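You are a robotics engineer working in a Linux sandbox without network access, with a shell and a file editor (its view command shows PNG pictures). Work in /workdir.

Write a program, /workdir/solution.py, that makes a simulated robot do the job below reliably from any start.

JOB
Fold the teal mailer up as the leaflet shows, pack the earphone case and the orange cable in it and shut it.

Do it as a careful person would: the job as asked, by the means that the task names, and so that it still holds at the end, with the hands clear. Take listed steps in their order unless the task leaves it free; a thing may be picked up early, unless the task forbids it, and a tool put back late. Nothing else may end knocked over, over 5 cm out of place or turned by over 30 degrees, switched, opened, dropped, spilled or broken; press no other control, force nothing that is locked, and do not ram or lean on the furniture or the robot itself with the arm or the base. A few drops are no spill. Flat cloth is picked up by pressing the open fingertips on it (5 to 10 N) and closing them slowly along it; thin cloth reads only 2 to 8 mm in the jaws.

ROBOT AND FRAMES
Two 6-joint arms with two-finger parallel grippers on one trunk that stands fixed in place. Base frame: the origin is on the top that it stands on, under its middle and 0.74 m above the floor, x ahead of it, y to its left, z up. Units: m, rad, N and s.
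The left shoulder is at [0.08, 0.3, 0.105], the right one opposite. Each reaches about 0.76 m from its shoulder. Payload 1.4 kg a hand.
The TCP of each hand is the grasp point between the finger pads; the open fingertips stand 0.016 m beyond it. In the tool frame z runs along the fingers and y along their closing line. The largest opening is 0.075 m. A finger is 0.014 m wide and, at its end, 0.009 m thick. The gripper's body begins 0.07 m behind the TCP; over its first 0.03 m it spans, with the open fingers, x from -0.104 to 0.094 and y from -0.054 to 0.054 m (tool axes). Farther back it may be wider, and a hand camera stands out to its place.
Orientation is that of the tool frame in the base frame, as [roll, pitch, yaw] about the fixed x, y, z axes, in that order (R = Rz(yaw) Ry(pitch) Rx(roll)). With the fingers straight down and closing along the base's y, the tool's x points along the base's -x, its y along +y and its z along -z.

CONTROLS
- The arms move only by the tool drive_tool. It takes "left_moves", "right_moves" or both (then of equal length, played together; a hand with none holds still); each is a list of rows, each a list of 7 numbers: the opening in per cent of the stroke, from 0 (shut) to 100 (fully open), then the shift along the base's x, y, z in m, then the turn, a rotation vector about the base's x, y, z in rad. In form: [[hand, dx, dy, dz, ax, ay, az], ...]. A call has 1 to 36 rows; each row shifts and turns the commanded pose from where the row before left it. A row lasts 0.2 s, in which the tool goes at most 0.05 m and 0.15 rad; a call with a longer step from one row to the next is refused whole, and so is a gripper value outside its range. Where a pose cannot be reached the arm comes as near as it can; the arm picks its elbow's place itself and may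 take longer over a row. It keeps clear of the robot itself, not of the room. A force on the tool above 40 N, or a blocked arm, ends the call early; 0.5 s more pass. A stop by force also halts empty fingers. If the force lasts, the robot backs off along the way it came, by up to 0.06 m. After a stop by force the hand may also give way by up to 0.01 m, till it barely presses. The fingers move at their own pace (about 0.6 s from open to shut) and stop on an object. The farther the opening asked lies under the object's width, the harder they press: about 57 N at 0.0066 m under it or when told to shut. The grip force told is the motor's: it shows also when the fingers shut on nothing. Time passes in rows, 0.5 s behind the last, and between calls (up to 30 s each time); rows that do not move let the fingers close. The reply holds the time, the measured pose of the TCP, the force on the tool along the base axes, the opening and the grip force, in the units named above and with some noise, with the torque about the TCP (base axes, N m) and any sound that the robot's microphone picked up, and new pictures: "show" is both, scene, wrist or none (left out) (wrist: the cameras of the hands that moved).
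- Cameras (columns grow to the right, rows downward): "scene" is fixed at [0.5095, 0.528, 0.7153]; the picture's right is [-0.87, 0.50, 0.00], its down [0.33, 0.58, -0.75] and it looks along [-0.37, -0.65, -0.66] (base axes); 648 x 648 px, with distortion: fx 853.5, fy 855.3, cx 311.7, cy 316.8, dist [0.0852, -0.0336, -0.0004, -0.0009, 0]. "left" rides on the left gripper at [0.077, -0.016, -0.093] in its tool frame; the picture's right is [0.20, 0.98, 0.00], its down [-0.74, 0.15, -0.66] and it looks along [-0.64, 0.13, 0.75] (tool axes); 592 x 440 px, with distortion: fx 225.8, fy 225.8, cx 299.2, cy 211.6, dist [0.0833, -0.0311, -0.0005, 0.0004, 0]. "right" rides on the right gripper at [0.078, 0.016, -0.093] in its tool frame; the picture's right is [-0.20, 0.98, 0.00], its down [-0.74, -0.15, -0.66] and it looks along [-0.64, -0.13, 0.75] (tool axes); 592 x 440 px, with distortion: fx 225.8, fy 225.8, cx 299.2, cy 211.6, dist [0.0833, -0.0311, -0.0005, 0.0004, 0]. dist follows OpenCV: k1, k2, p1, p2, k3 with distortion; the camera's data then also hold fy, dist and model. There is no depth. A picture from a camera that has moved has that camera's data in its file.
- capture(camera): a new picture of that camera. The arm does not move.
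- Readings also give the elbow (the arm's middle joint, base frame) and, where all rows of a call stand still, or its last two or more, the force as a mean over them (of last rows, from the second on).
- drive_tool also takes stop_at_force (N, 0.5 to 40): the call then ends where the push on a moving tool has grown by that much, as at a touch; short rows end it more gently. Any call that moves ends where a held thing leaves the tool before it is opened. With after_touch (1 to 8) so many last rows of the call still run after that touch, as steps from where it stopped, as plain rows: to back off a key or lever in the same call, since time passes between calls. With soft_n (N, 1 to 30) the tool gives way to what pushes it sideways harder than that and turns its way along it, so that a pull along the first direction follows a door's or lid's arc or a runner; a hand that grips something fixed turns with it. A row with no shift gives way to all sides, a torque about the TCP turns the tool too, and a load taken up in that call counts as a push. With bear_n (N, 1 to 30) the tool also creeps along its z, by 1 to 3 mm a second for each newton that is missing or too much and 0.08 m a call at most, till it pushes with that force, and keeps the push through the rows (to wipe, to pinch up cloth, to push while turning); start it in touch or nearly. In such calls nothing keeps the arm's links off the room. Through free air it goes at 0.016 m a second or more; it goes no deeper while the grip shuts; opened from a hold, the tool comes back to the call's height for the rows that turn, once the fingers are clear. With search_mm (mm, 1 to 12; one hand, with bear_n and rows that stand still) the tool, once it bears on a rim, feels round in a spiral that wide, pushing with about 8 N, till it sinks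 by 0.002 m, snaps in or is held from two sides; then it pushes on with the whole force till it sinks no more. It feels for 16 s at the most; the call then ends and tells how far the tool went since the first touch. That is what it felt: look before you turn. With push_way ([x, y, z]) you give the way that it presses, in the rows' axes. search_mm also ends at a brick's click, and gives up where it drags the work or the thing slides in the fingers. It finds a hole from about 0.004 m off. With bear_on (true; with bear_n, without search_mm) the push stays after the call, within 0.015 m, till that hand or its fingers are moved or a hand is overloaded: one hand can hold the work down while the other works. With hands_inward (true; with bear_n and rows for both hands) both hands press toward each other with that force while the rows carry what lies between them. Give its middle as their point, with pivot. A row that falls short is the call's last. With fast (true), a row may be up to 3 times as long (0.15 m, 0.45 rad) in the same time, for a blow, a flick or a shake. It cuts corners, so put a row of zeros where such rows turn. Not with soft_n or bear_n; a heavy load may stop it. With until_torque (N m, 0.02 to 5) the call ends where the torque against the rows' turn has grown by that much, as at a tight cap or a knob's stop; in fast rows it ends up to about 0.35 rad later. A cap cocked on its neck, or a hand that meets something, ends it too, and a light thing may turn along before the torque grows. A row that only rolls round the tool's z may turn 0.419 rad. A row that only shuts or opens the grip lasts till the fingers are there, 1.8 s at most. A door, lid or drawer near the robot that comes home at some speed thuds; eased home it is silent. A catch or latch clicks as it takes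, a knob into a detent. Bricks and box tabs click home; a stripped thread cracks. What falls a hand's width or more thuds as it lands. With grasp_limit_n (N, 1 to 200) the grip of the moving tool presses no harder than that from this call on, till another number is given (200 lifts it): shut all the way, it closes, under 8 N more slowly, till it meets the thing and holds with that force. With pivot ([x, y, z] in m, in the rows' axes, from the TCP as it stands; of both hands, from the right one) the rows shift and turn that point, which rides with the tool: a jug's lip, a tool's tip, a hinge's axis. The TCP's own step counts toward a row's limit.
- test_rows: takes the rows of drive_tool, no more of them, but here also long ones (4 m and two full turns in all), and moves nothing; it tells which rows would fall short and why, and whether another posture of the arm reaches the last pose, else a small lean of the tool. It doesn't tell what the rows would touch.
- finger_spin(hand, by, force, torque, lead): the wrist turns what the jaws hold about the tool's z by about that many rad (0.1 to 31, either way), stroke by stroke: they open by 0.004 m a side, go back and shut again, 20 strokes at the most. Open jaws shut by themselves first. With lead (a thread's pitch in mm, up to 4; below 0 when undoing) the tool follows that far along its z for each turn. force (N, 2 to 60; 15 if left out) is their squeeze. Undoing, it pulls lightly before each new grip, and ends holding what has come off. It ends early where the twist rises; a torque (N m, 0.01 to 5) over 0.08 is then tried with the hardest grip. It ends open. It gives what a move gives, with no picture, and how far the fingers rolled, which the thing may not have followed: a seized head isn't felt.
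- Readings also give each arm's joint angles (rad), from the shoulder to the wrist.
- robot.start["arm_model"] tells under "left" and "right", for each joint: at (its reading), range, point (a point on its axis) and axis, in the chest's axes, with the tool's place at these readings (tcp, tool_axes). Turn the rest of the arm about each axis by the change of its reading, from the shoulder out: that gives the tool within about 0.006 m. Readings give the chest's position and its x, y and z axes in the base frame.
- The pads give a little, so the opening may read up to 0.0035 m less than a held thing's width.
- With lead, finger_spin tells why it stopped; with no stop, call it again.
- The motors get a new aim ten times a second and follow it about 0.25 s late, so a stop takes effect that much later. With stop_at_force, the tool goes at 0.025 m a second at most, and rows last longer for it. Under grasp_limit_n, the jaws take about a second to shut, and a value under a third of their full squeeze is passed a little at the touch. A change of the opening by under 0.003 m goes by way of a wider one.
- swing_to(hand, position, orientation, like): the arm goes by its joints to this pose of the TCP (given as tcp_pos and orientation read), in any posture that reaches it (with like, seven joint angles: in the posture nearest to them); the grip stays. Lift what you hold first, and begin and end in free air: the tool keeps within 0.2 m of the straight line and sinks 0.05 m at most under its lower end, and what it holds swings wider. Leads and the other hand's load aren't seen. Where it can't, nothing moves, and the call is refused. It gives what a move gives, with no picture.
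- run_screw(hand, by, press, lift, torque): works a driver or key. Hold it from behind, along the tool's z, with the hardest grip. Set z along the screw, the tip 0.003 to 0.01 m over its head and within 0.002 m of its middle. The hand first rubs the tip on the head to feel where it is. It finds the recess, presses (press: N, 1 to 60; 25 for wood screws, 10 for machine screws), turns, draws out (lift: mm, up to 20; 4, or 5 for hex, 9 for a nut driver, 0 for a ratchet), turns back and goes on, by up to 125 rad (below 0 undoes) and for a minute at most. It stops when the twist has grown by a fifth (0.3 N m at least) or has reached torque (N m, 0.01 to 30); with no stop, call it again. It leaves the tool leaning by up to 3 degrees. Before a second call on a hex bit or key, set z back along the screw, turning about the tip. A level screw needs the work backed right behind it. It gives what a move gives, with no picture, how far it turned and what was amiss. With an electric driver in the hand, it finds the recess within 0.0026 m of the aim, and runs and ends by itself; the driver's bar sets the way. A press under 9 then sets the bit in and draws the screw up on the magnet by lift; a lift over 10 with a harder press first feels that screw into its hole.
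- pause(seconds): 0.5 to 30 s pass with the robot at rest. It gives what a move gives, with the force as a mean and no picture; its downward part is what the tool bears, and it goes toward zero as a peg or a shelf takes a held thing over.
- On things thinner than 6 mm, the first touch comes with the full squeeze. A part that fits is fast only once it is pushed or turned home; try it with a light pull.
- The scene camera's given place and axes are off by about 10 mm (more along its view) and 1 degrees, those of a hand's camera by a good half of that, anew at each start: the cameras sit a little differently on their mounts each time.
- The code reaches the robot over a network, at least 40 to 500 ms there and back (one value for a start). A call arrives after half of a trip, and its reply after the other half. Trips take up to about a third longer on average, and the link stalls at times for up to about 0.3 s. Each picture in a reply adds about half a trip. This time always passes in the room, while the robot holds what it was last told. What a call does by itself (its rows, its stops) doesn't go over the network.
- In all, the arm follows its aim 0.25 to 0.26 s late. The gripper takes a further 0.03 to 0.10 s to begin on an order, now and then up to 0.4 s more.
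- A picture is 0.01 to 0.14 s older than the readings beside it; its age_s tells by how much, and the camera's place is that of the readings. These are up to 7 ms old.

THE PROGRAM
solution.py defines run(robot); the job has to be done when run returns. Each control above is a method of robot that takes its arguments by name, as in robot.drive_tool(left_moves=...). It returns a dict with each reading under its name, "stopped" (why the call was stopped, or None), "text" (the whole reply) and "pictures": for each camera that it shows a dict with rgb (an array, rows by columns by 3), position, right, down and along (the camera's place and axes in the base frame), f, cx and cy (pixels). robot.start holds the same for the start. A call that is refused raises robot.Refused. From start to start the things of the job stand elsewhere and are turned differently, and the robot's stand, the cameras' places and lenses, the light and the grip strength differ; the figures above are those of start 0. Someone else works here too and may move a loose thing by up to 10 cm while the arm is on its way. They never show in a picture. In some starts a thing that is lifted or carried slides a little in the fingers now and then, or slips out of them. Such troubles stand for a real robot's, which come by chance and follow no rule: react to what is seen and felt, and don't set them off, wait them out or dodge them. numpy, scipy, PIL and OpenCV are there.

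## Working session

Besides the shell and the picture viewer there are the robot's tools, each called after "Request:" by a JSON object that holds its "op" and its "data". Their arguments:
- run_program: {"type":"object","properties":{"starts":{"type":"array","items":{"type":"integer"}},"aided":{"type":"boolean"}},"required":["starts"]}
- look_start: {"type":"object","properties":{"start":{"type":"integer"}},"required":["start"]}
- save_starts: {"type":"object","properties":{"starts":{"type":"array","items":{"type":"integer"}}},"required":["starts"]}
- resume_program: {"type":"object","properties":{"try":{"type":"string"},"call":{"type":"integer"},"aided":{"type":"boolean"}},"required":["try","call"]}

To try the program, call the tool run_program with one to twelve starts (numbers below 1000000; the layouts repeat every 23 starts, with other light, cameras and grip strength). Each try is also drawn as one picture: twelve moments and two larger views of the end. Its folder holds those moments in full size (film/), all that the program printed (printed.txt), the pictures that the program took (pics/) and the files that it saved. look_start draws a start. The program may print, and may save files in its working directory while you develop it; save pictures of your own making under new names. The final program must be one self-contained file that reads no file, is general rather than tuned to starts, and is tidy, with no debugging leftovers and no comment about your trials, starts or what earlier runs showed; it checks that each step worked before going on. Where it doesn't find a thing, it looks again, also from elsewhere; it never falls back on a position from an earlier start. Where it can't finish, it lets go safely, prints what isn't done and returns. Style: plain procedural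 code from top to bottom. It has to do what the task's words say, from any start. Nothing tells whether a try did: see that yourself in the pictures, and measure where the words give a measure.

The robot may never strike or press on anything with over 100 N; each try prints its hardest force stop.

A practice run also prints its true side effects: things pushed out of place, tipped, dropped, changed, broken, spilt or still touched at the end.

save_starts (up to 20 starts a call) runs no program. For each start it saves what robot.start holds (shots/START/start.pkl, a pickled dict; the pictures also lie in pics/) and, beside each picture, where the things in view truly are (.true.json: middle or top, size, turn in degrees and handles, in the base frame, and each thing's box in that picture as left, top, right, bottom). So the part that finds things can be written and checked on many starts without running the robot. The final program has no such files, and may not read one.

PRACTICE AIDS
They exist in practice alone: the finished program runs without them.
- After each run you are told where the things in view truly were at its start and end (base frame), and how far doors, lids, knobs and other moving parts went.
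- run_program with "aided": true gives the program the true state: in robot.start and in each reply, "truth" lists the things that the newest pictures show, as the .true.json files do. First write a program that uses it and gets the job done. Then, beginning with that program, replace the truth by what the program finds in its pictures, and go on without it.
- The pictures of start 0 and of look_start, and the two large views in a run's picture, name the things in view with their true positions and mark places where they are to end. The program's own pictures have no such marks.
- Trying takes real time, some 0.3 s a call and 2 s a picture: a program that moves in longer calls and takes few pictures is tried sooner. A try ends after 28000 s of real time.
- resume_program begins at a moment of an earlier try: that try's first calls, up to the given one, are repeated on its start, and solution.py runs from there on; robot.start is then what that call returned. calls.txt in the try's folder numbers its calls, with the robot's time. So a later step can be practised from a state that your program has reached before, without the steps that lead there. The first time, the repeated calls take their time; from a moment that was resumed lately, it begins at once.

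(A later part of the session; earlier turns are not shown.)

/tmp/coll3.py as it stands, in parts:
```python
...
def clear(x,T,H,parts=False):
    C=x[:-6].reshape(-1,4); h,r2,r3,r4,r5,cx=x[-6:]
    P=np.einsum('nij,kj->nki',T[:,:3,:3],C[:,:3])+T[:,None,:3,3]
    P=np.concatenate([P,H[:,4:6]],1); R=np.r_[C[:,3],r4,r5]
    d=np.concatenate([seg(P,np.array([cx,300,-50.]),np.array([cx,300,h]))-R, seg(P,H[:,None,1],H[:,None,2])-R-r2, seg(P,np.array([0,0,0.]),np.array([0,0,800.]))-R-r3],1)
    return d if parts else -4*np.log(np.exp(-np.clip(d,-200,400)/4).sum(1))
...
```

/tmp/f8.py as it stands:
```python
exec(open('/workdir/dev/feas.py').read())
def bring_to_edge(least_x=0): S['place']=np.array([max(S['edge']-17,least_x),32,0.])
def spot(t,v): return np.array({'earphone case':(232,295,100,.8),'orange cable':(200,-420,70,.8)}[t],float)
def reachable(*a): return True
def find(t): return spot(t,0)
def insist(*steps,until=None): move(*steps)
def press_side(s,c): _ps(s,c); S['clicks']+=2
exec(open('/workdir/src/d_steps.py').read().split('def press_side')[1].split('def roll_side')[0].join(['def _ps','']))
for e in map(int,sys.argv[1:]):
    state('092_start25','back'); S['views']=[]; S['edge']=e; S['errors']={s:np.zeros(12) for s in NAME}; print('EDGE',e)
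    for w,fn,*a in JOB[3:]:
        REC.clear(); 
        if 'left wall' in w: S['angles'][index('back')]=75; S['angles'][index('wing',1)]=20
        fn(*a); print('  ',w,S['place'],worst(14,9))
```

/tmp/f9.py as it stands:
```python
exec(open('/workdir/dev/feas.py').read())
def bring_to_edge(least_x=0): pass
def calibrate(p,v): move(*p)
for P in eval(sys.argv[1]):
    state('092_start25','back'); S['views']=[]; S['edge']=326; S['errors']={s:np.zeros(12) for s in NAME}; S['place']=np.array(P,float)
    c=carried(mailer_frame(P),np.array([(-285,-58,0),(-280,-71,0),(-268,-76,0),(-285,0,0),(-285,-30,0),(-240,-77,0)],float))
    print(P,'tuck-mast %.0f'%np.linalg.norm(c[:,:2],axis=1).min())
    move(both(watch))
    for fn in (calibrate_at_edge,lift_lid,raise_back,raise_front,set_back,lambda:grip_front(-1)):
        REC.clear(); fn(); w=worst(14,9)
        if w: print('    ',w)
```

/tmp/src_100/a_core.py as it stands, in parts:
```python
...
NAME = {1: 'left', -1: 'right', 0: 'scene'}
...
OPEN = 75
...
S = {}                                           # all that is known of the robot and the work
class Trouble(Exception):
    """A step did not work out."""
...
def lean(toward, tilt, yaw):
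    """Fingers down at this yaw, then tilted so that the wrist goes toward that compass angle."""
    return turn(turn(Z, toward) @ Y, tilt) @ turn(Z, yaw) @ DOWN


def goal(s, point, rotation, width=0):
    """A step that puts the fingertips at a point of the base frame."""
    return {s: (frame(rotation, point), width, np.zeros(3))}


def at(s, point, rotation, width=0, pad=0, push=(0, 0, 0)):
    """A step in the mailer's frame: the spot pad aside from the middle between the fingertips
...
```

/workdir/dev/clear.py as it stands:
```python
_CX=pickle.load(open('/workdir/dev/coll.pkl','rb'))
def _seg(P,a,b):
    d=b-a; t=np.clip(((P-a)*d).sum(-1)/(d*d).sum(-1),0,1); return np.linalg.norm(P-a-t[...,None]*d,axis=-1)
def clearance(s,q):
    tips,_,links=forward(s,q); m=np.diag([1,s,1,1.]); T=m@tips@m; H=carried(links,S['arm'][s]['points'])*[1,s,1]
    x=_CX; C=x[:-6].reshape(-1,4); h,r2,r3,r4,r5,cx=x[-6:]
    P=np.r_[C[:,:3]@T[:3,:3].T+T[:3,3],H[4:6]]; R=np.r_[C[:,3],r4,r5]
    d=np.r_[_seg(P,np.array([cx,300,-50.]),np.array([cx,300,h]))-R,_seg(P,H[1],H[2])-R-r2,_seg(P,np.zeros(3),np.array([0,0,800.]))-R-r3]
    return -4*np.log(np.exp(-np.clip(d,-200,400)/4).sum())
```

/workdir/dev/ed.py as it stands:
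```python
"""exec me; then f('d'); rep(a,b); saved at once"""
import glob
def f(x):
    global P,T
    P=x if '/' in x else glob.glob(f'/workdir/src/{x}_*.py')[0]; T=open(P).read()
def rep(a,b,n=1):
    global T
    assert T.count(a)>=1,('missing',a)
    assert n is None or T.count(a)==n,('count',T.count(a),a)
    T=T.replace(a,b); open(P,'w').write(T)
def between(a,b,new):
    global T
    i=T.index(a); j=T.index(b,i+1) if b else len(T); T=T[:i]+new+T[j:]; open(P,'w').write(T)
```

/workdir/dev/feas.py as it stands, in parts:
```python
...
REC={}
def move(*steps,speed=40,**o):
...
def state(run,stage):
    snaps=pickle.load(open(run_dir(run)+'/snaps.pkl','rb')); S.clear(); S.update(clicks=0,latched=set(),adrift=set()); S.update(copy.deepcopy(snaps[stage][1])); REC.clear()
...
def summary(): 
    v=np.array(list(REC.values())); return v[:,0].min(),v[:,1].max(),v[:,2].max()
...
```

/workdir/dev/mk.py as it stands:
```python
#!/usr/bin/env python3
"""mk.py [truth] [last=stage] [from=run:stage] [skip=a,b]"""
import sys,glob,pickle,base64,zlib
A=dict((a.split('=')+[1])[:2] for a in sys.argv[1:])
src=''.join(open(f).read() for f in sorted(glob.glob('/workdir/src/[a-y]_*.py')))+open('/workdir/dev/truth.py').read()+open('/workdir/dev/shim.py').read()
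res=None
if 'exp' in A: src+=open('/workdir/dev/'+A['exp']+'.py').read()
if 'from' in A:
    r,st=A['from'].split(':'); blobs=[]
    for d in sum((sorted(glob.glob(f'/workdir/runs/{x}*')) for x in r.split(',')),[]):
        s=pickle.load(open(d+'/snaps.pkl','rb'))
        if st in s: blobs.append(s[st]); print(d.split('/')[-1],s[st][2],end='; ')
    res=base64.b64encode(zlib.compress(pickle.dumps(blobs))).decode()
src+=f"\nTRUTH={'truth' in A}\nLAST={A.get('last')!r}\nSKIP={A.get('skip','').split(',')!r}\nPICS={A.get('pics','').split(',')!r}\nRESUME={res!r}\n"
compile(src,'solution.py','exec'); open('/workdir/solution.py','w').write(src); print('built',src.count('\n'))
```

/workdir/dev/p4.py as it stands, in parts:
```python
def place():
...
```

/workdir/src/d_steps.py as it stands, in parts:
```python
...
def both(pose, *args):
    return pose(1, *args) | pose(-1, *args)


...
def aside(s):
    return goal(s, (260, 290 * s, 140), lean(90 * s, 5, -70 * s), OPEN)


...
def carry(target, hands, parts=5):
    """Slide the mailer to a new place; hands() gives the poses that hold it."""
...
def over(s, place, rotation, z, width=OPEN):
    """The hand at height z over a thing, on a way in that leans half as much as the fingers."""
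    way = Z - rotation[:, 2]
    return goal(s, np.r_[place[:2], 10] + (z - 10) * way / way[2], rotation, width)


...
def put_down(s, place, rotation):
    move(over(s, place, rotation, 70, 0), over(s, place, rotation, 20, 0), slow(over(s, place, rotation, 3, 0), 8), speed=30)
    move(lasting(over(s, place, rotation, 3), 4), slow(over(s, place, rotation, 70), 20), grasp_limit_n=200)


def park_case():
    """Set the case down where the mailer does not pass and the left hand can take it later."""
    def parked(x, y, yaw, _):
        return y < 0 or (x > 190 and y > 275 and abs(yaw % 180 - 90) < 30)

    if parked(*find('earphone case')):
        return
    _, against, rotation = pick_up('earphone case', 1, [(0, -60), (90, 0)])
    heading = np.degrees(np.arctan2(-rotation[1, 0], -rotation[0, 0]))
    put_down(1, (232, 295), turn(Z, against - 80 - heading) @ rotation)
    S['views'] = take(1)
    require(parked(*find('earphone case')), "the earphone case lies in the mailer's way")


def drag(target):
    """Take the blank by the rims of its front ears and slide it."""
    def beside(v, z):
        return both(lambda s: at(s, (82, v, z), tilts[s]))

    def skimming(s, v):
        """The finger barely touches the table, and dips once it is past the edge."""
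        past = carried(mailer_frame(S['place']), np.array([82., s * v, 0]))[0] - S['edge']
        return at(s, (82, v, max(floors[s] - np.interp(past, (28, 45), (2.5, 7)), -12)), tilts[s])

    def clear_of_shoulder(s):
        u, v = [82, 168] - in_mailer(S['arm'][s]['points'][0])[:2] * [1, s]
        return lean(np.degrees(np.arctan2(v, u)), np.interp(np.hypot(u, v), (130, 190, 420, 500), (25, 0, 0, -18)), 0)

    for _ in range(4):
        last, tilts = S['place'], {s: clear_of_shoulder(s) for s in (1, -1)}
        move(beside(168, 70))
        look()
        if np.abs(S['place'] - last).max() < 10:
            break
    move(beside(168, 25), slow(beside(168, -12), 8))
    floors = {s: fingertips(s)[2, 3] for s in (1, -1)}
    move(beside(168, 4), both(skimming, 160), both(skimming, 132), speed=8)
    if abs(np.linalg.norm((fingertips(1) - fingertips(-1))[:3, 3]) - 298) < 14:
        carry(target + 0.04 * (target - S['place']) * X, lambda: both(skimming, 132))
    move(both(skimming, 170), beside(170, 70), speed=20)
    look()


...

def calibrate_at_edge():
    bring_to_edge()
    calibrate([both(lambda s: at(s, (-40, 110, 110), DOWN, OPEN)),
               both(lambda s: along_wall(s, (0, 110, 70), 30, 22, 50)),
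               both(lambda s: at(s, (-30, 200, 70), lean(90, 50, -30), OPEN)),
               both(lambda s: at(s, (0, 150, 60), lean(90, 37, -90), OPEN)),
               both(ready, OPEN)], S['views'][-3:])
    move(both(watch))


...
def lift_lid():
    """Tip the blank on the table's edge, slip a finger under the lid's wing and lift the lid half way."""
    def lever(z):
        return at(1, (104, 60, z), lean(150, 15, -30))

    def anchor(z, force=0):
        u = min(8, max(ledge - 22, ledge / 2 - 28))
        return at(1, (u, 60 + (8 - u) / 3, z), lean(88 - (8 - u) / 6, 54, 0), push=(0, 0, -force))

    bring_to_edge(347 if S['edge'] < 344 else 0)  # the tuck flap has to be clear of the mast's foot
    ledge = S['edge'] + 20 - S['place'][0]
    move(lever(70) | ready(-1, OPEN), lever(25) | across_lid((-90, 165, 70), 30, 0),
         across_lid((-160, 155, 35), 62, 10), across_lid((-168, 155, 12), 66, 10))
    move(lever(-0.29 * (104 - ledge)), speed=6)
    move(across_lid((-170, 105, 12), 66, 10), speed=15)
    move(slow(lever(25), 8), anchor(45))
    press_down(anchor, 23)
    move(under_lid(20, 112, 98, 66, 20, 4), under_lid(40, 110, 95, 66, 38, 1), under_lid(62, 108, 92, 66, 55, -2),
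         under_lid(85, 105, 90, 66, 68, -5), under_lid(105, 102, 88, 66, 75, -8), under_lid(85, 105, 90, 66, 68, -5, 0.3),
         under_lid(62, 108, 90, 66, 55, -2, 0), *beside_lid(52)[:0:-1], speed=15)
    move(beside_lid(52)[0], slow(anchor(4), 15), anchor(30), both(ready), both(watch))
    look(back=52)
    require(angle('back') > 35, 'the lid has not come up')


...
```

```bash
cd /workdir; grep -h "^CAL" runs/*start17/printed.txt runs/*start40/printed.txt runs/*start63/printed.txt | cut -c1-80; grep -h "^CAL" runs/100*/printed.txt | cut -c1-70; python3 /tmp/f9.py "[(285,130,0),(300,130,0),(330,130,0)]"; cat > /tmp/f10.py <<'E'
exec(open('/workdir/dev/feas.py').read())
state('092_start25','back'); S['errors']={s:np.zeros(12) for s in NAME}
for x,y in ((232,295),(220,312),(205,312),(195,312),(185,312),(175,312)):
    out=[]
    for yaw in (-80,-95,-65):
      for tilt in (0,12,25):
        move(aside(1)); REC.clear(); r=lean(yaw,tilt,yaw)
        move(*[over(1,np.array([x,y]),r,z) for z in (70,35,2)]); out.append('%d/%d:(%d,%d,%d)'%(yaw,tilt,*summary()))
    print(x,y,*out)
E
python3 /tmp/f10.py
```

```text
CAL [ 158.3 -101.5   22.5] [ 151. -102.   23.] edge 324.89 [ 1.3  0.1  0.3 -2.8 
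CAL [305.1  27.1   5.4] [296.  31.   6.] edge 325.84000000000003 [ 1.1  0.2 -0.4
CAL [157.6 -98.8  22.6] [ 151. -102.   23.] edge 324.01 [ 0.7  0.1 -0.1 -2.4  0.
CAL [303.7  27.1   5.8] [294.  30.   7.] edge 326.08 [ 0.9  0.4 -0.8 -2.5  0.5 -
CAL [ 185.6 -134.2   -9.4] [ 185. -133.   -9.] edge 366.87 [-0.3  0.  
CAL [349.   32.7   0. ] [349.  33.   0.] edge 367.0 [-0.5 -0.3  0.9 -0
CAL [ 236.  -166.6    4.5] [ 250. -163.    5.] edge 354.34000000000003
CAL [335.   31.5  -0.6] [346.  36.   0.] edge 355.74 [ 0.2 -0.6  1.4  
CAL [231.2 -32.5   3.7] [232. -33.   5.] edge 365.8 [ 0.9 -0.7  0.7 -1
CAL [346.4  28.    1.3] [347.  31.   3.] edge 365.45000000000005 [ 1.3
CAL [ 227.4 -184.   -33.6] [ 231. -186.  -35.] edge 358.23 [-0.8  1.1 
CAL [336.8  30.4   2.5] [346.  22.   1.] edge 357.04 [-0.8  0.1  0.7  
CAL [169.1 -50.9  20.3] [174. -49.  20.] edge 361.0 [-0.7 -0.1  0.8  0
CAL [339.5  27.8   0.2] [347.  32.   0.] edge 359.8 [-0.7 -0.1  0.7  0
CAL [214.8  84.9 -31.9] [215.  88. -32.] edge 365.13 [-0.4  0.5 -0.9  
CAL [344.5  38.6  -1.9] [347.  38.  -3.] edge 363.85999999999996 [-1. 
CAL [169.  -23.4  36.6] [172. -20.  37.] edge 363.0 [-0.2  0.1  0.1  0
CAL [349.   33.2   0.6] [351.  34.   0.] edge 363.86 [-1.   0.   0.1  
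CAL [225.7 -77.4  -4.6] [227. -77.  -4.] edge 364.94 [ 0.5 -0.2  0.2 -
CAL [347.7  30.3   0.5] [350.  31.   1.] edge 364.1 [ 0.5 -0.5  0.5 -0
CAL [219.8 -93.  -20.8] [212. -90. -20.] edge 374.18 [ 0.1 -0.1  0.1 -
CAL [359.8  26.7   0.3] [352.  34.   2.] edge 373.52 [ 0.7 -0.4  0.3 -
CAL [228.3 -93.1  16.1] [240. -95.  16.] edge 353.0 [-0.9 -0.2  1.4  1
CAL [334.   28.7   0.8] [347.  29.   1.] edge 354.45 [-0.8 -0.2  1.1  
CAL [ 200.7 -111.6   10.4] [ 208. -114.   11.] edge 358.77000000000004
CAL [342.3  29.5  -0.1] [351.  30.   0.] edge 357.62 [-0.2 -0.4  1.1  
CAL [ 168.3 -110.4   25.4] [ 171. -112.   26.] edge 364.67 [ 0.8 -0.2 
CAL [345.6  28.    1.9] [346.  29.   2.] edge 366.08000000000004 [ 0.4
(285, 130, 0) tuck-mast 57
     lift_lid:17r(64,1,9)
     raise_back:9r(151,1,11) raise_back:11r(93,1,11)
(300, 130, 0) tuck-mast 62
     raise_back:9r(156,1,10) raise_back:11r(104,1,10)
(330, 130, 0) tuck-mast 77
232 295 -80/0:(36,0,0) -80/12:(43,0,0) -80/25:(52,0,0) -95/0:(33,0,0) -95/12:(35,0,0) -95/25:(38,0,0) -65/0:(43,0,0) -65/12:(50,0,0) -65/25:(51,0,0)
220 312 -80/0:(23,0,0) -80/12:(28,0,0) -80/25:(36,0,0) -95/0:(19,0,0) -95/12:(21,0,0) -95/25:(23,0,0) -65/0:(29,0,0) -65/12:(39,0,0) -65/25:(44,0,0)
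205 312 -80/0:(9,0,0) -80/12:(14,0,0) -80/25:(22,0,0) -95/0:(5,0,0) -95/12:(6,0,0) -95/25:(8,0,0) -65/0:(14,0,0) -65/12:(25,0,0) -65/25:(31,0,0)
195 312 -80/0:(0,0,0) -80/12:(4,0,0) -80/25:(12,0,0) -95/0:(-3,0,0) -95/12:(-2,0,0) -95/25:(0,0,0) -65/0:(4,0,0) -65/12:(15,0,0) -65/25:(23,0,0)
185 312 -80/0:(-10,0,0) -80/12:(-5,0,0) -80/25:(3,0,0) -95/0:(-12,0,0) -95/12:(-12,0,0) -95/25:(-9,0,0) -65/0:(-5,0,0) -65/12:(6,0,0) -65/25:(15,0,0)
175 312 -80/0:(-20,0,0) -80/12:(-14,0,0) -80/25:(-5,0,0) -95/0:(-21,0,0) -95/12:(-21,0,0) -95/25:(-19,0,0) -65/0:(-15,0,0) -65/12:(-3,0,0) -65/25:(6,0,0)grep: runs/*start17/printed.txt: No such file or directory
```

```bash
cd /workdir; python3 - <<'E'
exec(open('dev/ed.py').read())
f('d')
rep("return goal(s, (260, 290 * s, 140), lean(90 * s, 5, -70 * s), OPEN)","return goal(s, (260, s * max(290, 260 + s * S['place'][1]), 140), lean(90 * s, 5, -70 * s), OPEN)")
rep("put_down(1, (232, 295),","put_down(1, (228, 305),")
rep('''def drag(target):
    """Take the blank by the rims of its front ears and slide it."""''','''def drag(route):
    """Take the blank by the rims of its front ears and slide it from place to place."""''')
rep("np.interp(past, (28, 45), (2.5, 7))","np.interp(past, (38, 54), (2.5, 7))")
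rep("""        carry(target + 0.04 * (target - S['place']) * X, lambda: both(skimming, 132))
""","""        for target in route:
            carry(target + 0.04 * (target - S['place']) * X, lambda: both(skimming, 132))
""")
between("def bring_to_edge(","def calibrate_at_edge",'''def way_to_edge():
    """The places by which the blank comes to lie with its front wall over the table's edge. On a
    short table the tuck flap has to lie beside the mast's foot, and the side flap to get round the case."""
    x = S['edge']
    return np.array([(x - 17, 32, 0)] if x > 344 else [(x + 12, 32, 0), (x + 12, 138, 0), (x - 12, 138, 0)])


def bring_to(route):
    for _ in range(4):
        if (np.abs(S['place'] - route[-1]) < (6, 14, 3.5)).all():
            return
        drag(route if S['place'][1] < 110 else route[-1:])
    raise Trouble("the mailer does not come to the table's edge")


''')
rep("""def calibrate_at_edge():
    bring_to_edge()""","""def calibrate_at_edge():
    bring_to(way_to_edge()[:1])""")
rep("    bring_to_edge(347 if S['edge'] < 344 else 0)  # the tuck flap has to be clear of the mast's foot\n    ledge","    bring_to(way_to_edge())\n    ledge")
rep("""        u = min(8, max(ledge - 22, ledge / 2 - 28))
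        return at(1, (u, 60 + (8 - u) / 3, z), lean(88 - (8 - u) / 6, 54, 0), push=(0, 0, -force))""","""        return at(1, (min(8, ledge - 22), 60, z), lean(88, 54, 0), push=(0, 0, -force))""")
rep("    bring_to_edge()\n","    bring_to(way_to_edge())\n")
E
grep -n "bring_to" src/*.py
sed -i 's/^def bring_to_edge(least_x=0).*/def bring_to(r): S["place"]=np.array(r[-1],float)/' /tmp/f8.py; sed -i 's/(232,295,100/(228,305,100/' /tmp/f8.py; sed -i 's/^def bring_to_edge(least_x=0).*/def bring_to(r): pass/' /tmp/f9.py; python3 /tmp/f8.py 365 326 305; grep -n "aside" src/*.py
```

```text
src/d_steps.py:299:def bring_to(route):
src/d_steps.py:308:    bring_to(way_to_edge()[:1])
src/d_steps.py:343:    bring_to(way_to_edge())
src/d_steps.py:364:    bring_to(way_to_edge())
EDGE 365
   lifting the lid [348.  32.   0.] 
   raising the back wall [348.  32.   0.] 
   raising the front wall [348.  32.   0.] 
   setting the back wall upright [348.  32.   0.] set_back:9r(11,0,0)
   folding in the left ears [305.   0. -14.] 
   folding in the right ears [305.   0.  14.] 
   rolling the left wall [297.  25.  12.] 
   rolling the right wall [297. -25. -12.] 
   squaring the box [305.   0.   0.] 
   packing the earphone case [305.   0.   0.] 
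   packing the orange cable [305.   0.   0.] 
   shutting the lid [305.   0.   0.] 
EDGE 326
   lifting the lid [314. 138.   0.] 
   raising the back wall [314. 138.   0.] raise_back:9r(167,1,9) raise_back:11r(119,1,10)
   raising the front wall [314. 138.   0.] 
   setting the back wall upright [314. 138.   0.] 
   folding in the left ears [305.   0. -14.] 
   folding in the right ears [305.   0.  14.] 
   rolling the left wall [297.  25.  12.] 
   rolling the right wall [297. -25. -12.] 
   squaring the box [305.   0.   0.] 
   packing the earphone case [305.   0.   0.] 
   packing the orange cable [305.   0.   0.] 
   shutting the lid [305.   0.   0.] 
EDGE 305
   lifting the lid [293. 138.   0.] lift_lid:16r(70,1,9)
   raising the back wall [293. 138.   0.] raise_back:9r(159,1,11) raise_back:11r(104,1,12)
   raising the front wall [293. 138.   0.] 
   setting the back wall upright [293. 138.   0.] 
   folding in the left ears [287.   0. -14.] 
   folding in the right ears [287.   0.  14.] 
   rolling the left wall [287.  25.  12.] make_way:3l(14,0,0)
   rolling the right wall [287. -25. -12.] 
   squaring the box [287.   0.   0.] 
   packing the earphone case [287.   0.   0.] 
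   packing the orange cable [287.   0.   0.] 
   shutting the lid [287.   0.   0.] 
src/a_core.py:335:    """A step in the mailer's frame: the spot pad aside from the middle between the fingertips
src/b_vision.py:130:    aside = np.cross(points[i] - eye, along[i])
src/b_vision.py:131:    aside *= (np.sign((aside * outward[i]).sum(1)) / np.linalg.norm(aside, axis=1))[:, None]
src/b_vision.py:132:    free = np.isinf(first_hit(frames, eye, points[i] + aside * np.maximum(2, 3 * depths[i, None] / view['lens'][0, 0])))
src/d_steps.py:13:def aside(s):
src/d_steps.py:93:        move(aside(-s))
src/d_steps.py:105:    """Let go, draw the hands back along their fingers and bring them aside."""
src/d_steps.py:124:    move(both(aside), speed=25)
src/e_close.py:28:    move(aside(-s), aside(s))
src/e_close.py:34:        move(at(s, (4, 190, 90), lean(90, 0, -90)) | aside(-s), peer(s, 0), speed=30)
src/y_run.py:55:    move(both(aside))
```

```bash
cd /workdir; python3 dev/mk.py; cp -r src /tmp/src_101
```

```text
built 1775
```

Request:
{"op": "run_program", "data": {"starts": [104,105,106,107,108,109,110,111,112,113,114,132], "aided": true}}

```text
start 104: the program ran to its end; ended at 832 s after 493 calls; force stops 0; side effects: none; picture: runs/101_start104/film.png
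truly, at the start (base frame, m): teal mailer middle [0.22, -0.061, 0.002], turned 79.0 degrees; earphone case middle [0.196, 0.227, 0.01], turned 74.0 degrees; teal mailer inside top [0.216, -0.061, 0.003], turned 79.0 degrees; orange cable middle [0.254, -0.411, 0.009], turned -178.0 degrees; yellow cloth middle [0.181, -0.615, 0.006]; teal mailer right inner wall middle [0.256, 0.129, 0.002], turned to 0.0 degrees (shut 90.0, open 0.0); teal mailer right front ear middle [0.327, 0.035, 0.002], turned to -0.0 degrees (shut 90.0, open 0.0); teal mailer left inner wall middle [0.184, -0.252, 0.002], turned to 0.0 degrees (shut 90.0, open 0.0); blue towel middle [-0.093, -0.617, 0.01]; teal mailer left wall top middle [0.19, -0.218, 0.002], turned to 0.0 degrees (shut 90.0, open 0.0); teal mailer left outer wall middle [0.197, -0.184, 0.002], turned to -0.0 degrees (shut 90.0, open 0.0); teal mailer left front ear middle [0.284, -0.191, 0.002], turned to -0.0 degrees (shut 90.0, open 0.0); teal mailer left back ear middle [0.113, -0.158, 0.002], turned to 0.0 degrees (shut 90.0, open 0.0); teal mailer front wall middle [0.306, -0.078, 0.002], turned to 0.0 degrees (shut 90.0, open 0.0); teal mailer left lid wing middle [0.029, -0.132, 0.002], turned to 0.0 degrees (shut 90.0, open 0.0); teal mailer back wall middle [0.133, -0.045, 0.002], turned to -0.0 degrees (shut 90.0, open 0.0)
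truly, at the end (base frame, m): teal mailer middle [0.301, 0.003, 0.002], turned 83.0 degrees; teal mailer right wall top middle [0.311, 0.093, 0.065], turned to 85.2 degrees (shut 90.0, open 0.0); teal mailer left wall top middle [0.29, -0.087, 0.065], turned to 84.0 degrees (shut 90.0, open 0.0); teal mailer right outer wall middle [0.312, 0.096, 0.033], turned to 89.5 degrees (shut 90.0, open 0.0); teal mailer right inner wall middle [0.311, 0.089, 0.034], turned to 94.2 degrees (shut 90.0, open 0.0); teal mailer right lid wing middle [0.305, 0.08, 0.039], turned to 102.9 degrees (shut 90.0, open 0.0); teal mailer left outer wall middle [0.29, -0.09, 0.033], turned to 89.6 degrees (shut 90.0, open 0.0); teal mailer right front ear middle [0.346, 0.088, 0.034], turned to 89.6 degrees (shut 90.0, open 0.0); teal mailer left inner wall middle [0.29, -0.083, 0.034], turned to 95.3 degrees (shut 90.0, open 0.0); teal mailer left front ear middle [0.325, -0.091, 0.034], turned to 89.6 degrees (shut 90.0, open 0.0); teal mailer lid middle [0.296, 0.004, 0.062], turned to 95.2 degrees (shut 90.0, open 0.0); teal mailer back wall middle [0.243, 0.01, 0.033], turned to 87.2 degrees (shut 90.0, open 0.0); teal mailer tuck flap middle [0.352, -0.003, 0.032], turned to 83.8 degrees (shut 90.0, open 0.0); teal mailer front wall middle [0.36, -0.004, 0.033], turned to 83.6 degrees (shut 90.0, open 0.0); yellow cloth middle [0.181, -0.615, 0.006]
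truly, parts that move: teal mailer right inner wall turns from 90 (shut) to 0 (open) degrees: 0 at the start, 0 to 112.1 on the way, 94.2 at the end; teal mailer right front ear turns from 90 (shut) to 0 (open) degrees: -0 at the start, -42.1 to 163.2 on the way, 89.6 at the end; teal mailer left inner wall turns from 90 (shut) to 0 (open) degrees: 0 at the start, 0 to 111.5 on the way, 95.3 at the end; teal mailer left wall top turns from 90 (shut) to 0 (open) degrees: 0 at the start, 0 to 90.7 on the way, 84 at the end; teal mailer left outer wall turns from 90 (shut) to 0 (open) degrees: -0 at the start, -0 to 91.3 on the way, 89.6 at the end; teal mailer left front ear turns from 90 (shut) to 0 (open) degrees: -0 at the start, -36.1 to 165.4 on the way, 89.6 at the end; teal mailer left back ear turns from 90 (shut) to 0 (open) degrees: 0 at the start, -70.4 to 172 on the way, 89.5 at the end; teal mailer front wall turns from 90 (shut) to 0 (open) degrees: 0 at the start, -1.7 to 150.3 on the way, 83.6 at the end

start 105: the program ran to its end; ended at 937 s after 534 calls; force stops 1, the hardest at 40 N; side effects: none; picture: runs/101_start105/film.png
truly, at the start (base frame, m): teal mailer middle [0.227, -0.117, 0.002], turned 98.0 degrees; earphone case middle [0.14, 0.186, 0.01], turned 88.0 degrees; teal mailer inside top [0.223, -0.118, 0.003], turned 98.0 degrees; orange cable middle [0.196, -0.425, 0.009], turned -176.0 degrees; yellow cloth middle [0.181, -0.615, 0.006]; blue towel middle [-0.093, -0.617, 0.01]; teal mailer left inner wall middle [0.254, -0.31, 0.002], turned to 0.0 degrees (shut 90.0, open 0.0); teal mailer left wall top middle [0.249, -0.276, 0.002], turned to 0.0 degrees (shut 90.0, open 0.0); teal mailer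 left back ear middle [0.157, -0.243, 0.002], turned to 0.0 degrees (shut 90.0, open 0.0); teal mailer left outer wall middle [0.245, -0.241, 0.002], turned to -0.0 degrees (shut 90.0, open 0.0); teal mailer left lid wing middle [0.069, -0.246, 0.002], turned to 0.0 degrees (shut 90.0, open 0.0); teal mailer front wall middle [0.314, -0.105, 0.002], turned to 0.0 degrees (shut 90.0, open 0.0); teal mailer right back ear middle [0.126, -0.016, 0.002], turned to 0.0 degrees (shut 90.0, open 0.0)
truly, at the end (base frame, m): teal mailer right wall top middle [0.28, 0.095, 0.065], turned to 86.1 degrees (shut 90.0, open 0.0); teal mailer left wall top middle [0.275, -0.085, 0.065], turned to 83.2 degrees (shut 90.0, open 0.0); teal mailer right outer wall middle [0.28, 0.099, 0.033], turned to 89.6 degrees (shut 90.0, open 0.0); teal mailer right inner wall middle [0.28, 0.091, 0.034], turned to 93.3 degrees (shut 90.0, open 0.0); teal mailer right front ear middle [0.315, 0.094, 0.034], turned to 89.9 degrees (shut 90.0, open 0.0); teal mailer left outer wall middle [0.275, -0.088, 0.033], turned to 89.6 degrees (shut 90.0, open 0.0); teal mailer right lid wing middle [0.279, 0.082, 0.04], turned to 102.7 degrees (shut 90.0, open 0.0); teal mailer left inner wall middle [0.275, -0.081, 0.034], turned to 96.1 degrees (shut 90.0, open 0.0); teal mailer left front ear middle [0.31, -0.086, 0.034], turned to 89.8 degrees (shut 90.0, open 0.0); teal mailer lid middle [0.278, 0.005, 0.062], turned to 91.2 degrees (shut 90.0, open 0.0); teal mailer back wall middle [0.222, 0.007, 0.033], turned to 91.2 degrees (shut 90.0, open 0.0); teal mailer tuck flap middle [0.332, 0.004, 0.032], turned to 88.2 degrees (shut 90.0, open 0.0); teal mailer front wall middle [0.338, 0.003, 0.033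], turned to 83.5 degrees (shut 90.0, open 0.0); yellow cloth middle [0.181, -0.615, 0.006]
truly, parts that move: teal mailer left inner wall turns from 90 (shut) to 0 (open) degrees: 0 at the start, 0 to 110.8 on the way, 96.1 at the end; teal mailer left wall top turns from 90 (shut) to 0 (open) degrees: 0 at the start, 0 to 91.6 on the way, 83.2 at the end; teal mailer left back ear turns from 90 (shut) to 0 (open) degrees: 0 at the start, -72.7 to 170.1 on the way, 89.5 at the end; teal mailer left outer wall turns from 90 (shut) to 0 (open) degrees: -0 at the start, -0 to 90.8 on the way, 89.6 at the end; teal mailer left lid wing turns from 90 (shut) to 0 (open) degrees: 0 at the start, -3.1 to 172 on the way, 103.2 at the end; teal mailer front wall turns from 90 (shut) to 0 (open) degrees: 0 at the start, -1.2 to 151 on the way, 83.5 at the end; teal mailer right back ear turns from 90 (shut) to 0 (open) degrees: 0 at the start, -72.7 to 172 on the way, 89.5 at the end; teal mailer left front ear turns from 90 (shut) to 0 (open) degrees: -0 at the start, -36.9 to 163.1 on the way, 89.8 at the end

start 106: the program ran to its end; ended at 755 s after 480 calls; force stops 0; side effects: none; picture: runs/101_start106/film.png
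truly, at the start (base frame, m): teal mailer middle [0.239, -0.132, 0.002], turned 124.0 degrees; earphone case middle [0.205, 0.201, 0.01], turned 113.0 degrees; teal mailer inside top [0.236, -0.134, 0.003], turned 124.0 degrees; orange cable middle [0.211, -0.439, 0.009], turned -172.0 degrees; yellow cloth middle [0.181, -0.615, 0.006]; blue towel middle [-0.093, -0.617, 0.01]; teal mailer right front ear middle [0.246, 0.012, 0.002], turned to -0.0 degrees (shut 90.0, open 0.0); teal mailer left lid wing middle [0.154, -0.317, 0.002], turned to 0.0 degrees (shut 90.0, open 0.0); teal mailer left back ear middle [0.232, -0.276, 0.002], turned to 0.0 degrees (shut 90.0, open 0.0); teal mailer right inner wall middle [0.13, 0.029, 0.002], turned to 0.0 degrees (shut 90.0, open 0.0); teal mailer left inner wall middle [0.348, -0.292, 0.002], turned to -0.0 degrees (shut 90.0, open 0.0); teal mailer right wall top middle [0.149, 0.0, 0.002], turned to 0.0 degrees (shut 90.0, open 0.0); teal mailer front wall middle [0.311, -0.082, 0.002], turned to 0.0 degrees (shut 90.0, open 0.0); teal mailer tuck flap middle [0.027, -0.277, 0.002], turned to -0.0 degrees (shut 90.0, open 0.0); teal mailer right outer wall middle [0.169, -0.028, 0.002], turned to -0.0 degrees (shut 90.0, open 0.0); teal mailer left wall top middle [0.329, -0.264, 0.002], turned to -0.0 degrees (shut 90.0, open 0.0)
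truly, at the end (base frame, m): teal mailer middle [0.297, 0.021, 0.002], turned 92.0 degrees; teal mailer right wall top middle [0.293, 0.111, 0.065], turned to 84.1 degrees (shut 90.0, open 0.0); teal mailer right outer wall middle [0.293, 0.114, 0.033], turned to 89.6 degrees (shut 90.0, open 0.0); teal mailer right inner wall middle [0.294, 0.107, 0.034], turned to 95.2 degrees (shut 90.0, open 0.0); teal mailer right front ear middle [0.328, 0.112, 0.034], turned to 89.8 degrees (shut 90.0, open 0.0); teal mailer right lid wing middle [0.291, 0.097, 0.04], turned to 103.0 degrees (shut 90.0, open 0.0); teal mailer left wall top middle [0.301, -0.069, 0.065], turned to 81.7 degrees (shut 90.0, open 0.0); teal mailer left outer wall middle [0.301, -0.073, 0.033], turned to 89.6 degrees (shut 90.0, open 0.0); teal mailer left inner wall middle [0.301, -0.066, 0.035], turned to 97.5 degrees (shut 90.0, open 0.0); teal mailer left front ear middle [0.336, -0.068, 0.034], turned to 89.6 degrees (shut 90.0, open 0.0); teal mailer lid middle [0.295, 0.021, 0.062], turned to 93.1 degrees (shut 90.0, open 0.0); teal mailer back wall middle [0.24, 0.018, 0.033], turned to 89.3 degrees (shut 90.0, open 0.0); teal mailer tuck flap middle [0.35, 0.023, 0.032], turned to 86.1 degrees (shut 90.0, open 0.0); teal mailer front wall middle [0.357, 0.023, 0.033], turned to 83.4 degrees (shut 90.0, open 0.0); yellow cloth middle [0.181, -0.615, 0.006]
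truly, parts that move: teal mailer right front ear turns from 90 (shut) to 0 (open) degrees: -0 at the start, -42.1 to 160.5 on the way, 89.8 at the end; teal mailer left lid wing turns from 90 (shut) to 0 (open) degrees: 0 at the start, -1.4 to 172 on the way, 103.2 at the end; teal mailer left back ear turns from 90 (shut) to 0 (open) degrees: 0 at the start, -69.7 to 168.7 on the way, 89.5 at the end; teal mailer right inner wall turns from 90 (shut) to 0 (open) degrees: 0 at the start, 0 to 110.5 on the way, 95.2 at the end; teal mailer left inner wall turns from 90 (shut) to 0 (open) degrees: -0 at the start, -0 to 110.7 on the way, 97.5 at the end; teal mailer right wall top turns from 90 (shut) to 0 (open) degrees: 0 at the start, 0 to 93.7 on the way, 84.1 at the end; teal mailer front wall turns from 90 (shut) to 0 (open) degrees: 0 at the start, -1.4 to 150.3 on the way, 83.4 at the end; teal mailer tuck flap turns from 90 (shut) to 0 (open) degrees: -0 at the start, -0 to 115.2 on the way, 86.1 at the end

start 107: the program ran to its end; ended at 790 s after 532 calls; force stops 0; side effects: none; picture: runs/101_start107/film.png
truly, at the start (base frame, m): teal mailer middle [0.247, 0.07, 0.002], turned 121.0 degrees; earphone case middle [0.208, 0.341, 0.01], turned 81.0 degrees; teal mailer inside top [0.244, 0.068, 0.003], turned 121.0 degrees; orange cable middle [0.255, -0.263, 0.009], turned 170.0 degrees; teal mailer right front ear middle [0.263, 0.213, 0.002], turned to -0.0 degrees (shut 90.0, open 0.0); teal mailer front wall middle [0.323, 0.115, 0.002], turned to 0.0 degrees (shut 90.0, open 0.0); teal mailer left inner wall middle [0.346, -0.097, 0.002], turned to 0.0 degrees (shut 90.0, open 0.0); teal mailer left wall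 top middle [0.329, -0.068, 0.002], turned to 0.0 degrees (shut 90.0, open 0.0); teal mailer right outer wall middle [0.184, 0.177, 0.002], turned to -0.0 degrees (shut 90.0, open 0.0); teal mailer right wall top middle [0.166, 0.207, 0.002], turned to 0.0 degrees (shut 90.0, open 0.0); teal mailer right inner wall middle [0.149, 0.237, 0.002], turned to 0.0 degrees (shut 90.0, open 0.0); teal mailer left outer wall middle [0.311, -0.038, 0.002], turned to -0.0 degrees (shut 90.0, open 0.0); yellow cloth middle [0.181, -0.465, 0.006]; teal mailer left front ear middle [0.381, 0.015, 0.002], turned to -0.0 degrees (shut 90.0, open 0.0); teal mailer left back ear middle [0.232, -0.073, 0.002], turned to 0.0 degrees (shut 90.0, open 0.0); teal mailer right back ear middle [0.114, 0.125, 0.002], turned to 0.0 degrees (shut 90.0, open 0.0)
truly, at the end (base frame, m): teal mailer middle [0.287, 0.004, 0.002], turned 92.0 degrees; teal mailer right wall top middle [0.285, 0.095, 0.065], turned to 85.2 degrees (shut 90.0, open 0.0); teal mailer left wall top middle [0.29, -0.086, 0.065], turned to 81.9 degrees (shut 90.0, open 0.0); teal mailer right outer wall middle [0.285, 0.098, 0.033], turned to 89.6 degrees (shut 90.0, open 0.0); teal mailer right inner wall middle [0.285, 0.091, 0.034], turned to 94.1 degrees (shut 90.0, open 0.0); teal mailer left outer wall middle [0.29, -0.089, 0.033], turned to 89.6 degrees (shut 90.0, open 0.0); teal mailer right front ear middle [0.32, 0.096, 0.034], turned to 89.7 degrees (shut 90.0, open 0.0); teal mailer left inner wall middle [0.29, -0.082, 0.035], turned to 97.4 degrees (shut 90.0, open 0.0); yellow cloth middle [0.181, -0.465, 0.006]; teal mailer left front ear middle [0.325, -0.085, 0.034], turned to 89.5 degrees (shut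 90.0, open 0.0); teal mailer left lid wing middle [0.286, -0.072, 0.04], turned to 103.2 degrees (shut 90.0, open 0.0); teal mailer lid middle [0.284, 0.004, 0.062], turned to 93.7 degrees (shut 90.0, open 0.0); teal mailer back wall middle [0.23, 0.003, 0.033], turned to 88.7 degrees (shut 90.0, open 0.0); teal mailer tuck flap middle [0.34, 0.006, 0.032], turned to 85.4 degrees (shut 90.0, open 0.0); teal mailer front wall middle [0.347, 0.006, 0.033], turned to 83.5 degrees (shut 90.0, open 0.0); blue towel middle [-0.093, -0.467, 0.01]
truly, parts that move: teal mailer right front ear turns from 90 (shut) to 0 (open) degrees: -0 at the start, -42.4 to 161.4 on the way, 89.7 at the end; teal mailer front wall turns from 90 (shut) to 0 (open) degrees: 0 at the start, -1.4 to 150.4 on the way, 83.5 at the end; teal mailer left inner wall turns from 90 (shut) to 0 (open) degrees: 0 at the start, 0 to 111.1 on the way, 97.4 at the end; teal mailer left wall top turns from 90 (shut) to 0 (open) degrees: 0 at the start, 0 to 90.6 on the way, 81.9 at the end; teal mailer right outer wall turns from 90 (shut) to 0 (open) degrees: -0 at the start, -0.1 to 91.2 on the way, 89.6 at the end; teal mailer right wall top turns from 90 (shut) to 0 (open) degrees: 0 at the start, 0 to 96.1 on the way, 85.2 at the end; teal mailer right inner wall turns from 90 (shut) to 0 (open) degrees: 0 at the start, 0 to 110.7 on the way, 94.1 at the end; teal mailer left outer wall turns from 90 (shut) to 0 (open) degrees: -0 at the start, -0 to 91.1 on the way, 89.6 at the end

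start 108: the program ran to its end; ended at 878 s after 516 calls; force stops 1, the hardest at 40 N; side effects: none; picture: runs/101_start108/film.png
truly, at the start (base frame, m): teal mailer middle [0.182, -0.076, 0.002], turned 77.0 degrees; earphone case middle [0.148, 0.215, 0.01], turned 98.0 degrees; teal mailer inside top [0.179, -0.075, 0.003], turned 77.0 degrees; orange cable middle [0.228, -0.438, 0.009], turned 178.0 degrees; yellow cloth middle [0.181, -0.615, 0.006]; teal mailer right inner wall middle [0.226, 0.113, 0.002], turned to 0.0 degrees (shut 90.0, open 0.0); blue towel middle [-0.093, -0.617, 0.01]; teal mailer left inner wall middle [0.139, -0.265, 0.002], turned to 0.0 degrees (shut 90.0, open 0.0); teal mailer right front ear middle [0.292, 0.017, 0.002], turned to -0.0 degrees (shut 90.0, open 0.0); teal mailer left wall top middle [0.147, -0.232, 0.002], turned to 0.0 degrees (shut 90.0, open 0.0); teal mailer left front ear middle [0.241, -0.207, 0.002], turned to -0.0 degrees (shut 90.0, open 0.0); teal mailer left outer wall middle [0.155, -0.198, 0.002], turned to -0.0 degrees (shut 90.0, open 0.0); teal mailer left back ear middle [0.072, -0.169, 0.002], turned to 0.0 degrees (shut 90.0, open 0.0); teal mailer front wall middle [0.268, -0.095, 0.002], turned to 0.0 degrees (shut 90.0, open 0.0)
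truly, at the end (base frame, m): teal mailer middle [0.3, 0.008, 0.002], turned 94.0 degrees; teal mailer right wall top middle [0.294, 0.098, 0.065], turned to 83.9 degrees (shut 90.0, open 0.0); teal mailer right outer wall middle [0.294, 0.101, 0.033], turned to 89.5 degrees (shut 90.0, open 0.0); teal mailer right inner wall middle [0.294, 0.094, 0.034], turned to 95.5 degrees (shut 90.0, open 0.0); teal mailer right front ear middle [0.329, 0.1, 0.034], turned to 89.5 degrees (shut 90.0, open 0.0); teal mailer left wall top middle [0.305, -0.082, 0.065], turned to 84.4 degrees (shut 90.0, open 0.0); teal mailer left outer wall middle [0.306, -0.085, 0.033], turned to 89.5 degrees (shut 90.0, open 0.0); teal mailer left inner wall middle [0.305, -0.078, 0.034], turned to 94.9 degrees (shut 90.0, open 0.0); teal mailer left front ear middle [0.34, -0.08, 0.034], turned to 89.6 degrees (shut 90.0, open 0.0); teal mailer lid middle [0.293, 0.008, 0.062], turned to 96.7 degrees (shut 90.0, open 0.0); teal mailer back wall middle [0.241, 0.004, 0.033], turned to 85.7 degrees (shut 90.0, open 0.0); teal mailer tuck flap middle [0.351, 0.011, 0.032], turned to 82.2 degrees (shut 90.0, open 0.0); teal mailer front wall middle [0.36, 0.012, 0.033], turned to 83.5 degrees (shut 90.0, open 0.0); yellow cloth middle [0.181, -0.615, 0.006]
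truly, parts that move: teal mailer right inner wall turns from 90 (shut) to 0 (open) degrees: 0 at the start, -0.1 to 110.7 on the way, 95.5 at the end; teal mailer left inner wall turns from 90 (shut) to 0 (open) degrees: 0 at the start, 0 to 112.1 on the way, 94.9 at the end; teal mailer right front ear turns from 90 (shut) to 0 (open) degrees: -0 at the start, -41.7 to 160.5 on the way, 89.5 at the end; teal mailer left wall top turns from 90 (shut) to 0 (open) degrees: 0 at the start, 0 to 90.6 on the way, 84.4 at the end; teal mailer left front ear turns from 90 (shut) to 0 (open) degrees: -0 at the start, -35.8 to 168.7 on the way, 89.6 at the end; teal mailer left outer wall turns from 90 (shut) to 0 (open) degrees: -0 at the start, -0 to 91.3 on the way, 89.5 at the end; teal mailer left back ear turns from 90 (shut) to 0 (open) degrees: 0 at the start, -71.1 to 172 on the way, 89.5 at the end; teal mailer front wall turns from 90 (shut) to 0 (open) degrees: 0 at the start, -1.2 to 150.2 on the way, 83.5 at the end

start 109: the program ran to its end; ended at 422 s after 223 calls; force stops 0; side effects: none; picture: runs/101_start109/film.png
truly, at the start (base frame, m): teal mailer middle [0.151, -0.102, 0.002], turned 113.0 degrees; earphone case middle [0.151, 0.207, 0.01], turned 90.0 degrees; teal mailer inside top [0.147, -0.103, 0.003], turned 113.0 degrees; orange cable middle [0.187, -0.385, 0.009], turned 162.0 degrees; yellow cloth middle [0.131, -0.615, 0.006]; blue towel middle [-0.143, -0.617, 0.01]; teal mailer right front ear middle [0.185, 0.038, 0.002], turned to -0.0 degrees (shut 90.0, open 0.0); teal mailer left inner wall middle [0.228, -0.28, 0.002], turned to 0.0 degrees (shut 90.0, open 0.0); teal mailer left wall top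 middle [0.214, -0.249, 0.002], turned to 0.0 degrees (shut 90.0, open 0.0); teal mailer left lid wing middle [0.032, -0.268, 0.002], turned to 0.0 degrees (shut 90.0, open 0.0); teal mailer left back ear middle [0.117, -0.242, 0.002], turned to 0.0 degrees (shut 90.0, open 0.0); teal mailer front wall middle [0.231, -0.067, 0.002], turned to 0.0 degrees (shut 90.0, open 0.0); teal mailer right outer wall middle [0.101, 0.013, 0.002], turned to -0.0 degrees (shut 90.0, open 0.0); teal mailer left outer wall middle [0.2, -0.217, 0.002], turned to -0.0 degrees (shut 90.0, open 0.0)
truly, at the end (base frame, m): teal mailer middle [0.302, 0.135, 0.002], turned 91.0 degrees; earphone case middle [0.214, 0.308, 0.01], turned 92.0 degrees; teal mailer inside top [0.298, 0.134, 0.003], turned 91.0 degrees; orange cable middle [0.187, -0.385, 0.009], turned 162.0 degrees; teal mailer right inner wall middle [0.297, 0.329, 0.002], turned to -0.0 degrees (shut 90.0, open 0.0); teal mailer right wall top middle [0.298, 0.294, 0.002], turned to -0.0 degrees (shut 90.0, open 0.0); teal mailer right outer wall middle [0.299, 0.26, 0.002], turned to 0.1 degrees (shut 90.0, open 0.0); teal mailer right back ear middle [0.212, 0.247, 0.002], turned to 0.8 degrees (shut 90.0, open 0.0); teal mailer right lid wing middle [0.124, 0.235, 0.002], turned to 0.3 degrees (shut 90.0, open 0.0); teal mailer right front ear middle [0.386, 0.252, 0.0], turned to -1.4 degrees (shut 90.0, open 0.0); teal mailer left inner wall middle [0.307, -0.06, 0.002], turned to -0.0 degrees (shut 90.0, open 0.0); teal mailer back wall middle [0.214, 0.132, 0.002], turned to -0.0 degrees (shut 90.0, open 0.0); teal mailer left wall top middle [0.306, -0.025, 0.002], turned to -0.1 degrees (shut 90.0, open 0.0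); teal mailer lid middle [0.127, 0.13, 0.002], turned to 0.1 degrees (shut 90.0, open 0.0); teal mailer front wall middle [0.39, 0.137, 0.001], turned to -1.5 degrees (shut 90.0, open 0.0); teal mailer left outer wall middle [0.305, 0.01, 0.002], turned to 0.1 degrees (shut 90.0, open 0.0)
truly, parts that move: teal mailer right front ear turns from 90 (shut) to 0 (open) degrees: -0 at the start, -3.2 to 0.3 on the way, -1.4 at the end; teal mailer left inner wall turns from 90 (shut) to 0 (open) degrees: 0 at the start, 0 to 0 on the way, -0 at the end; teal mailer left wall top turns from 90 (shut) to 0 (open) degrees: 0 at the start, -0.1 to 0 on the way, -0.1 at the end; teal mailer left lid wing turns from 90 (shut) to 0 (open) degrees: 0 at the start, 0 to 38.4 on the way, 38.3 at the end; teal mailer left back ear turns from 90 (shut) to 0 (open) degrees: 0 at the start, 0 to 0.1 on the way, 0.1 at the end; teal mailer front wall turns from 90 (shut) to 0 (open) degrees: 0 at the start, -3.7 to 0 on the way, -1.5 at the end; teal mailer right outer wall turns from 90 (shut) to 0 (open) degrees: -0 at the start, -0 to 0.5 on the way, 0.1 at the end; teal mailer left outer wall turns from 90 (shut) to 0 (open) degrees: -0 at the start, -0 to 0.3 on the way, 0.1 at the end

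start 110: the program ran to its end; ended at 1296 s after 648 calls; force stops 0; side effects: none; picture: runs/101_start110/film.png
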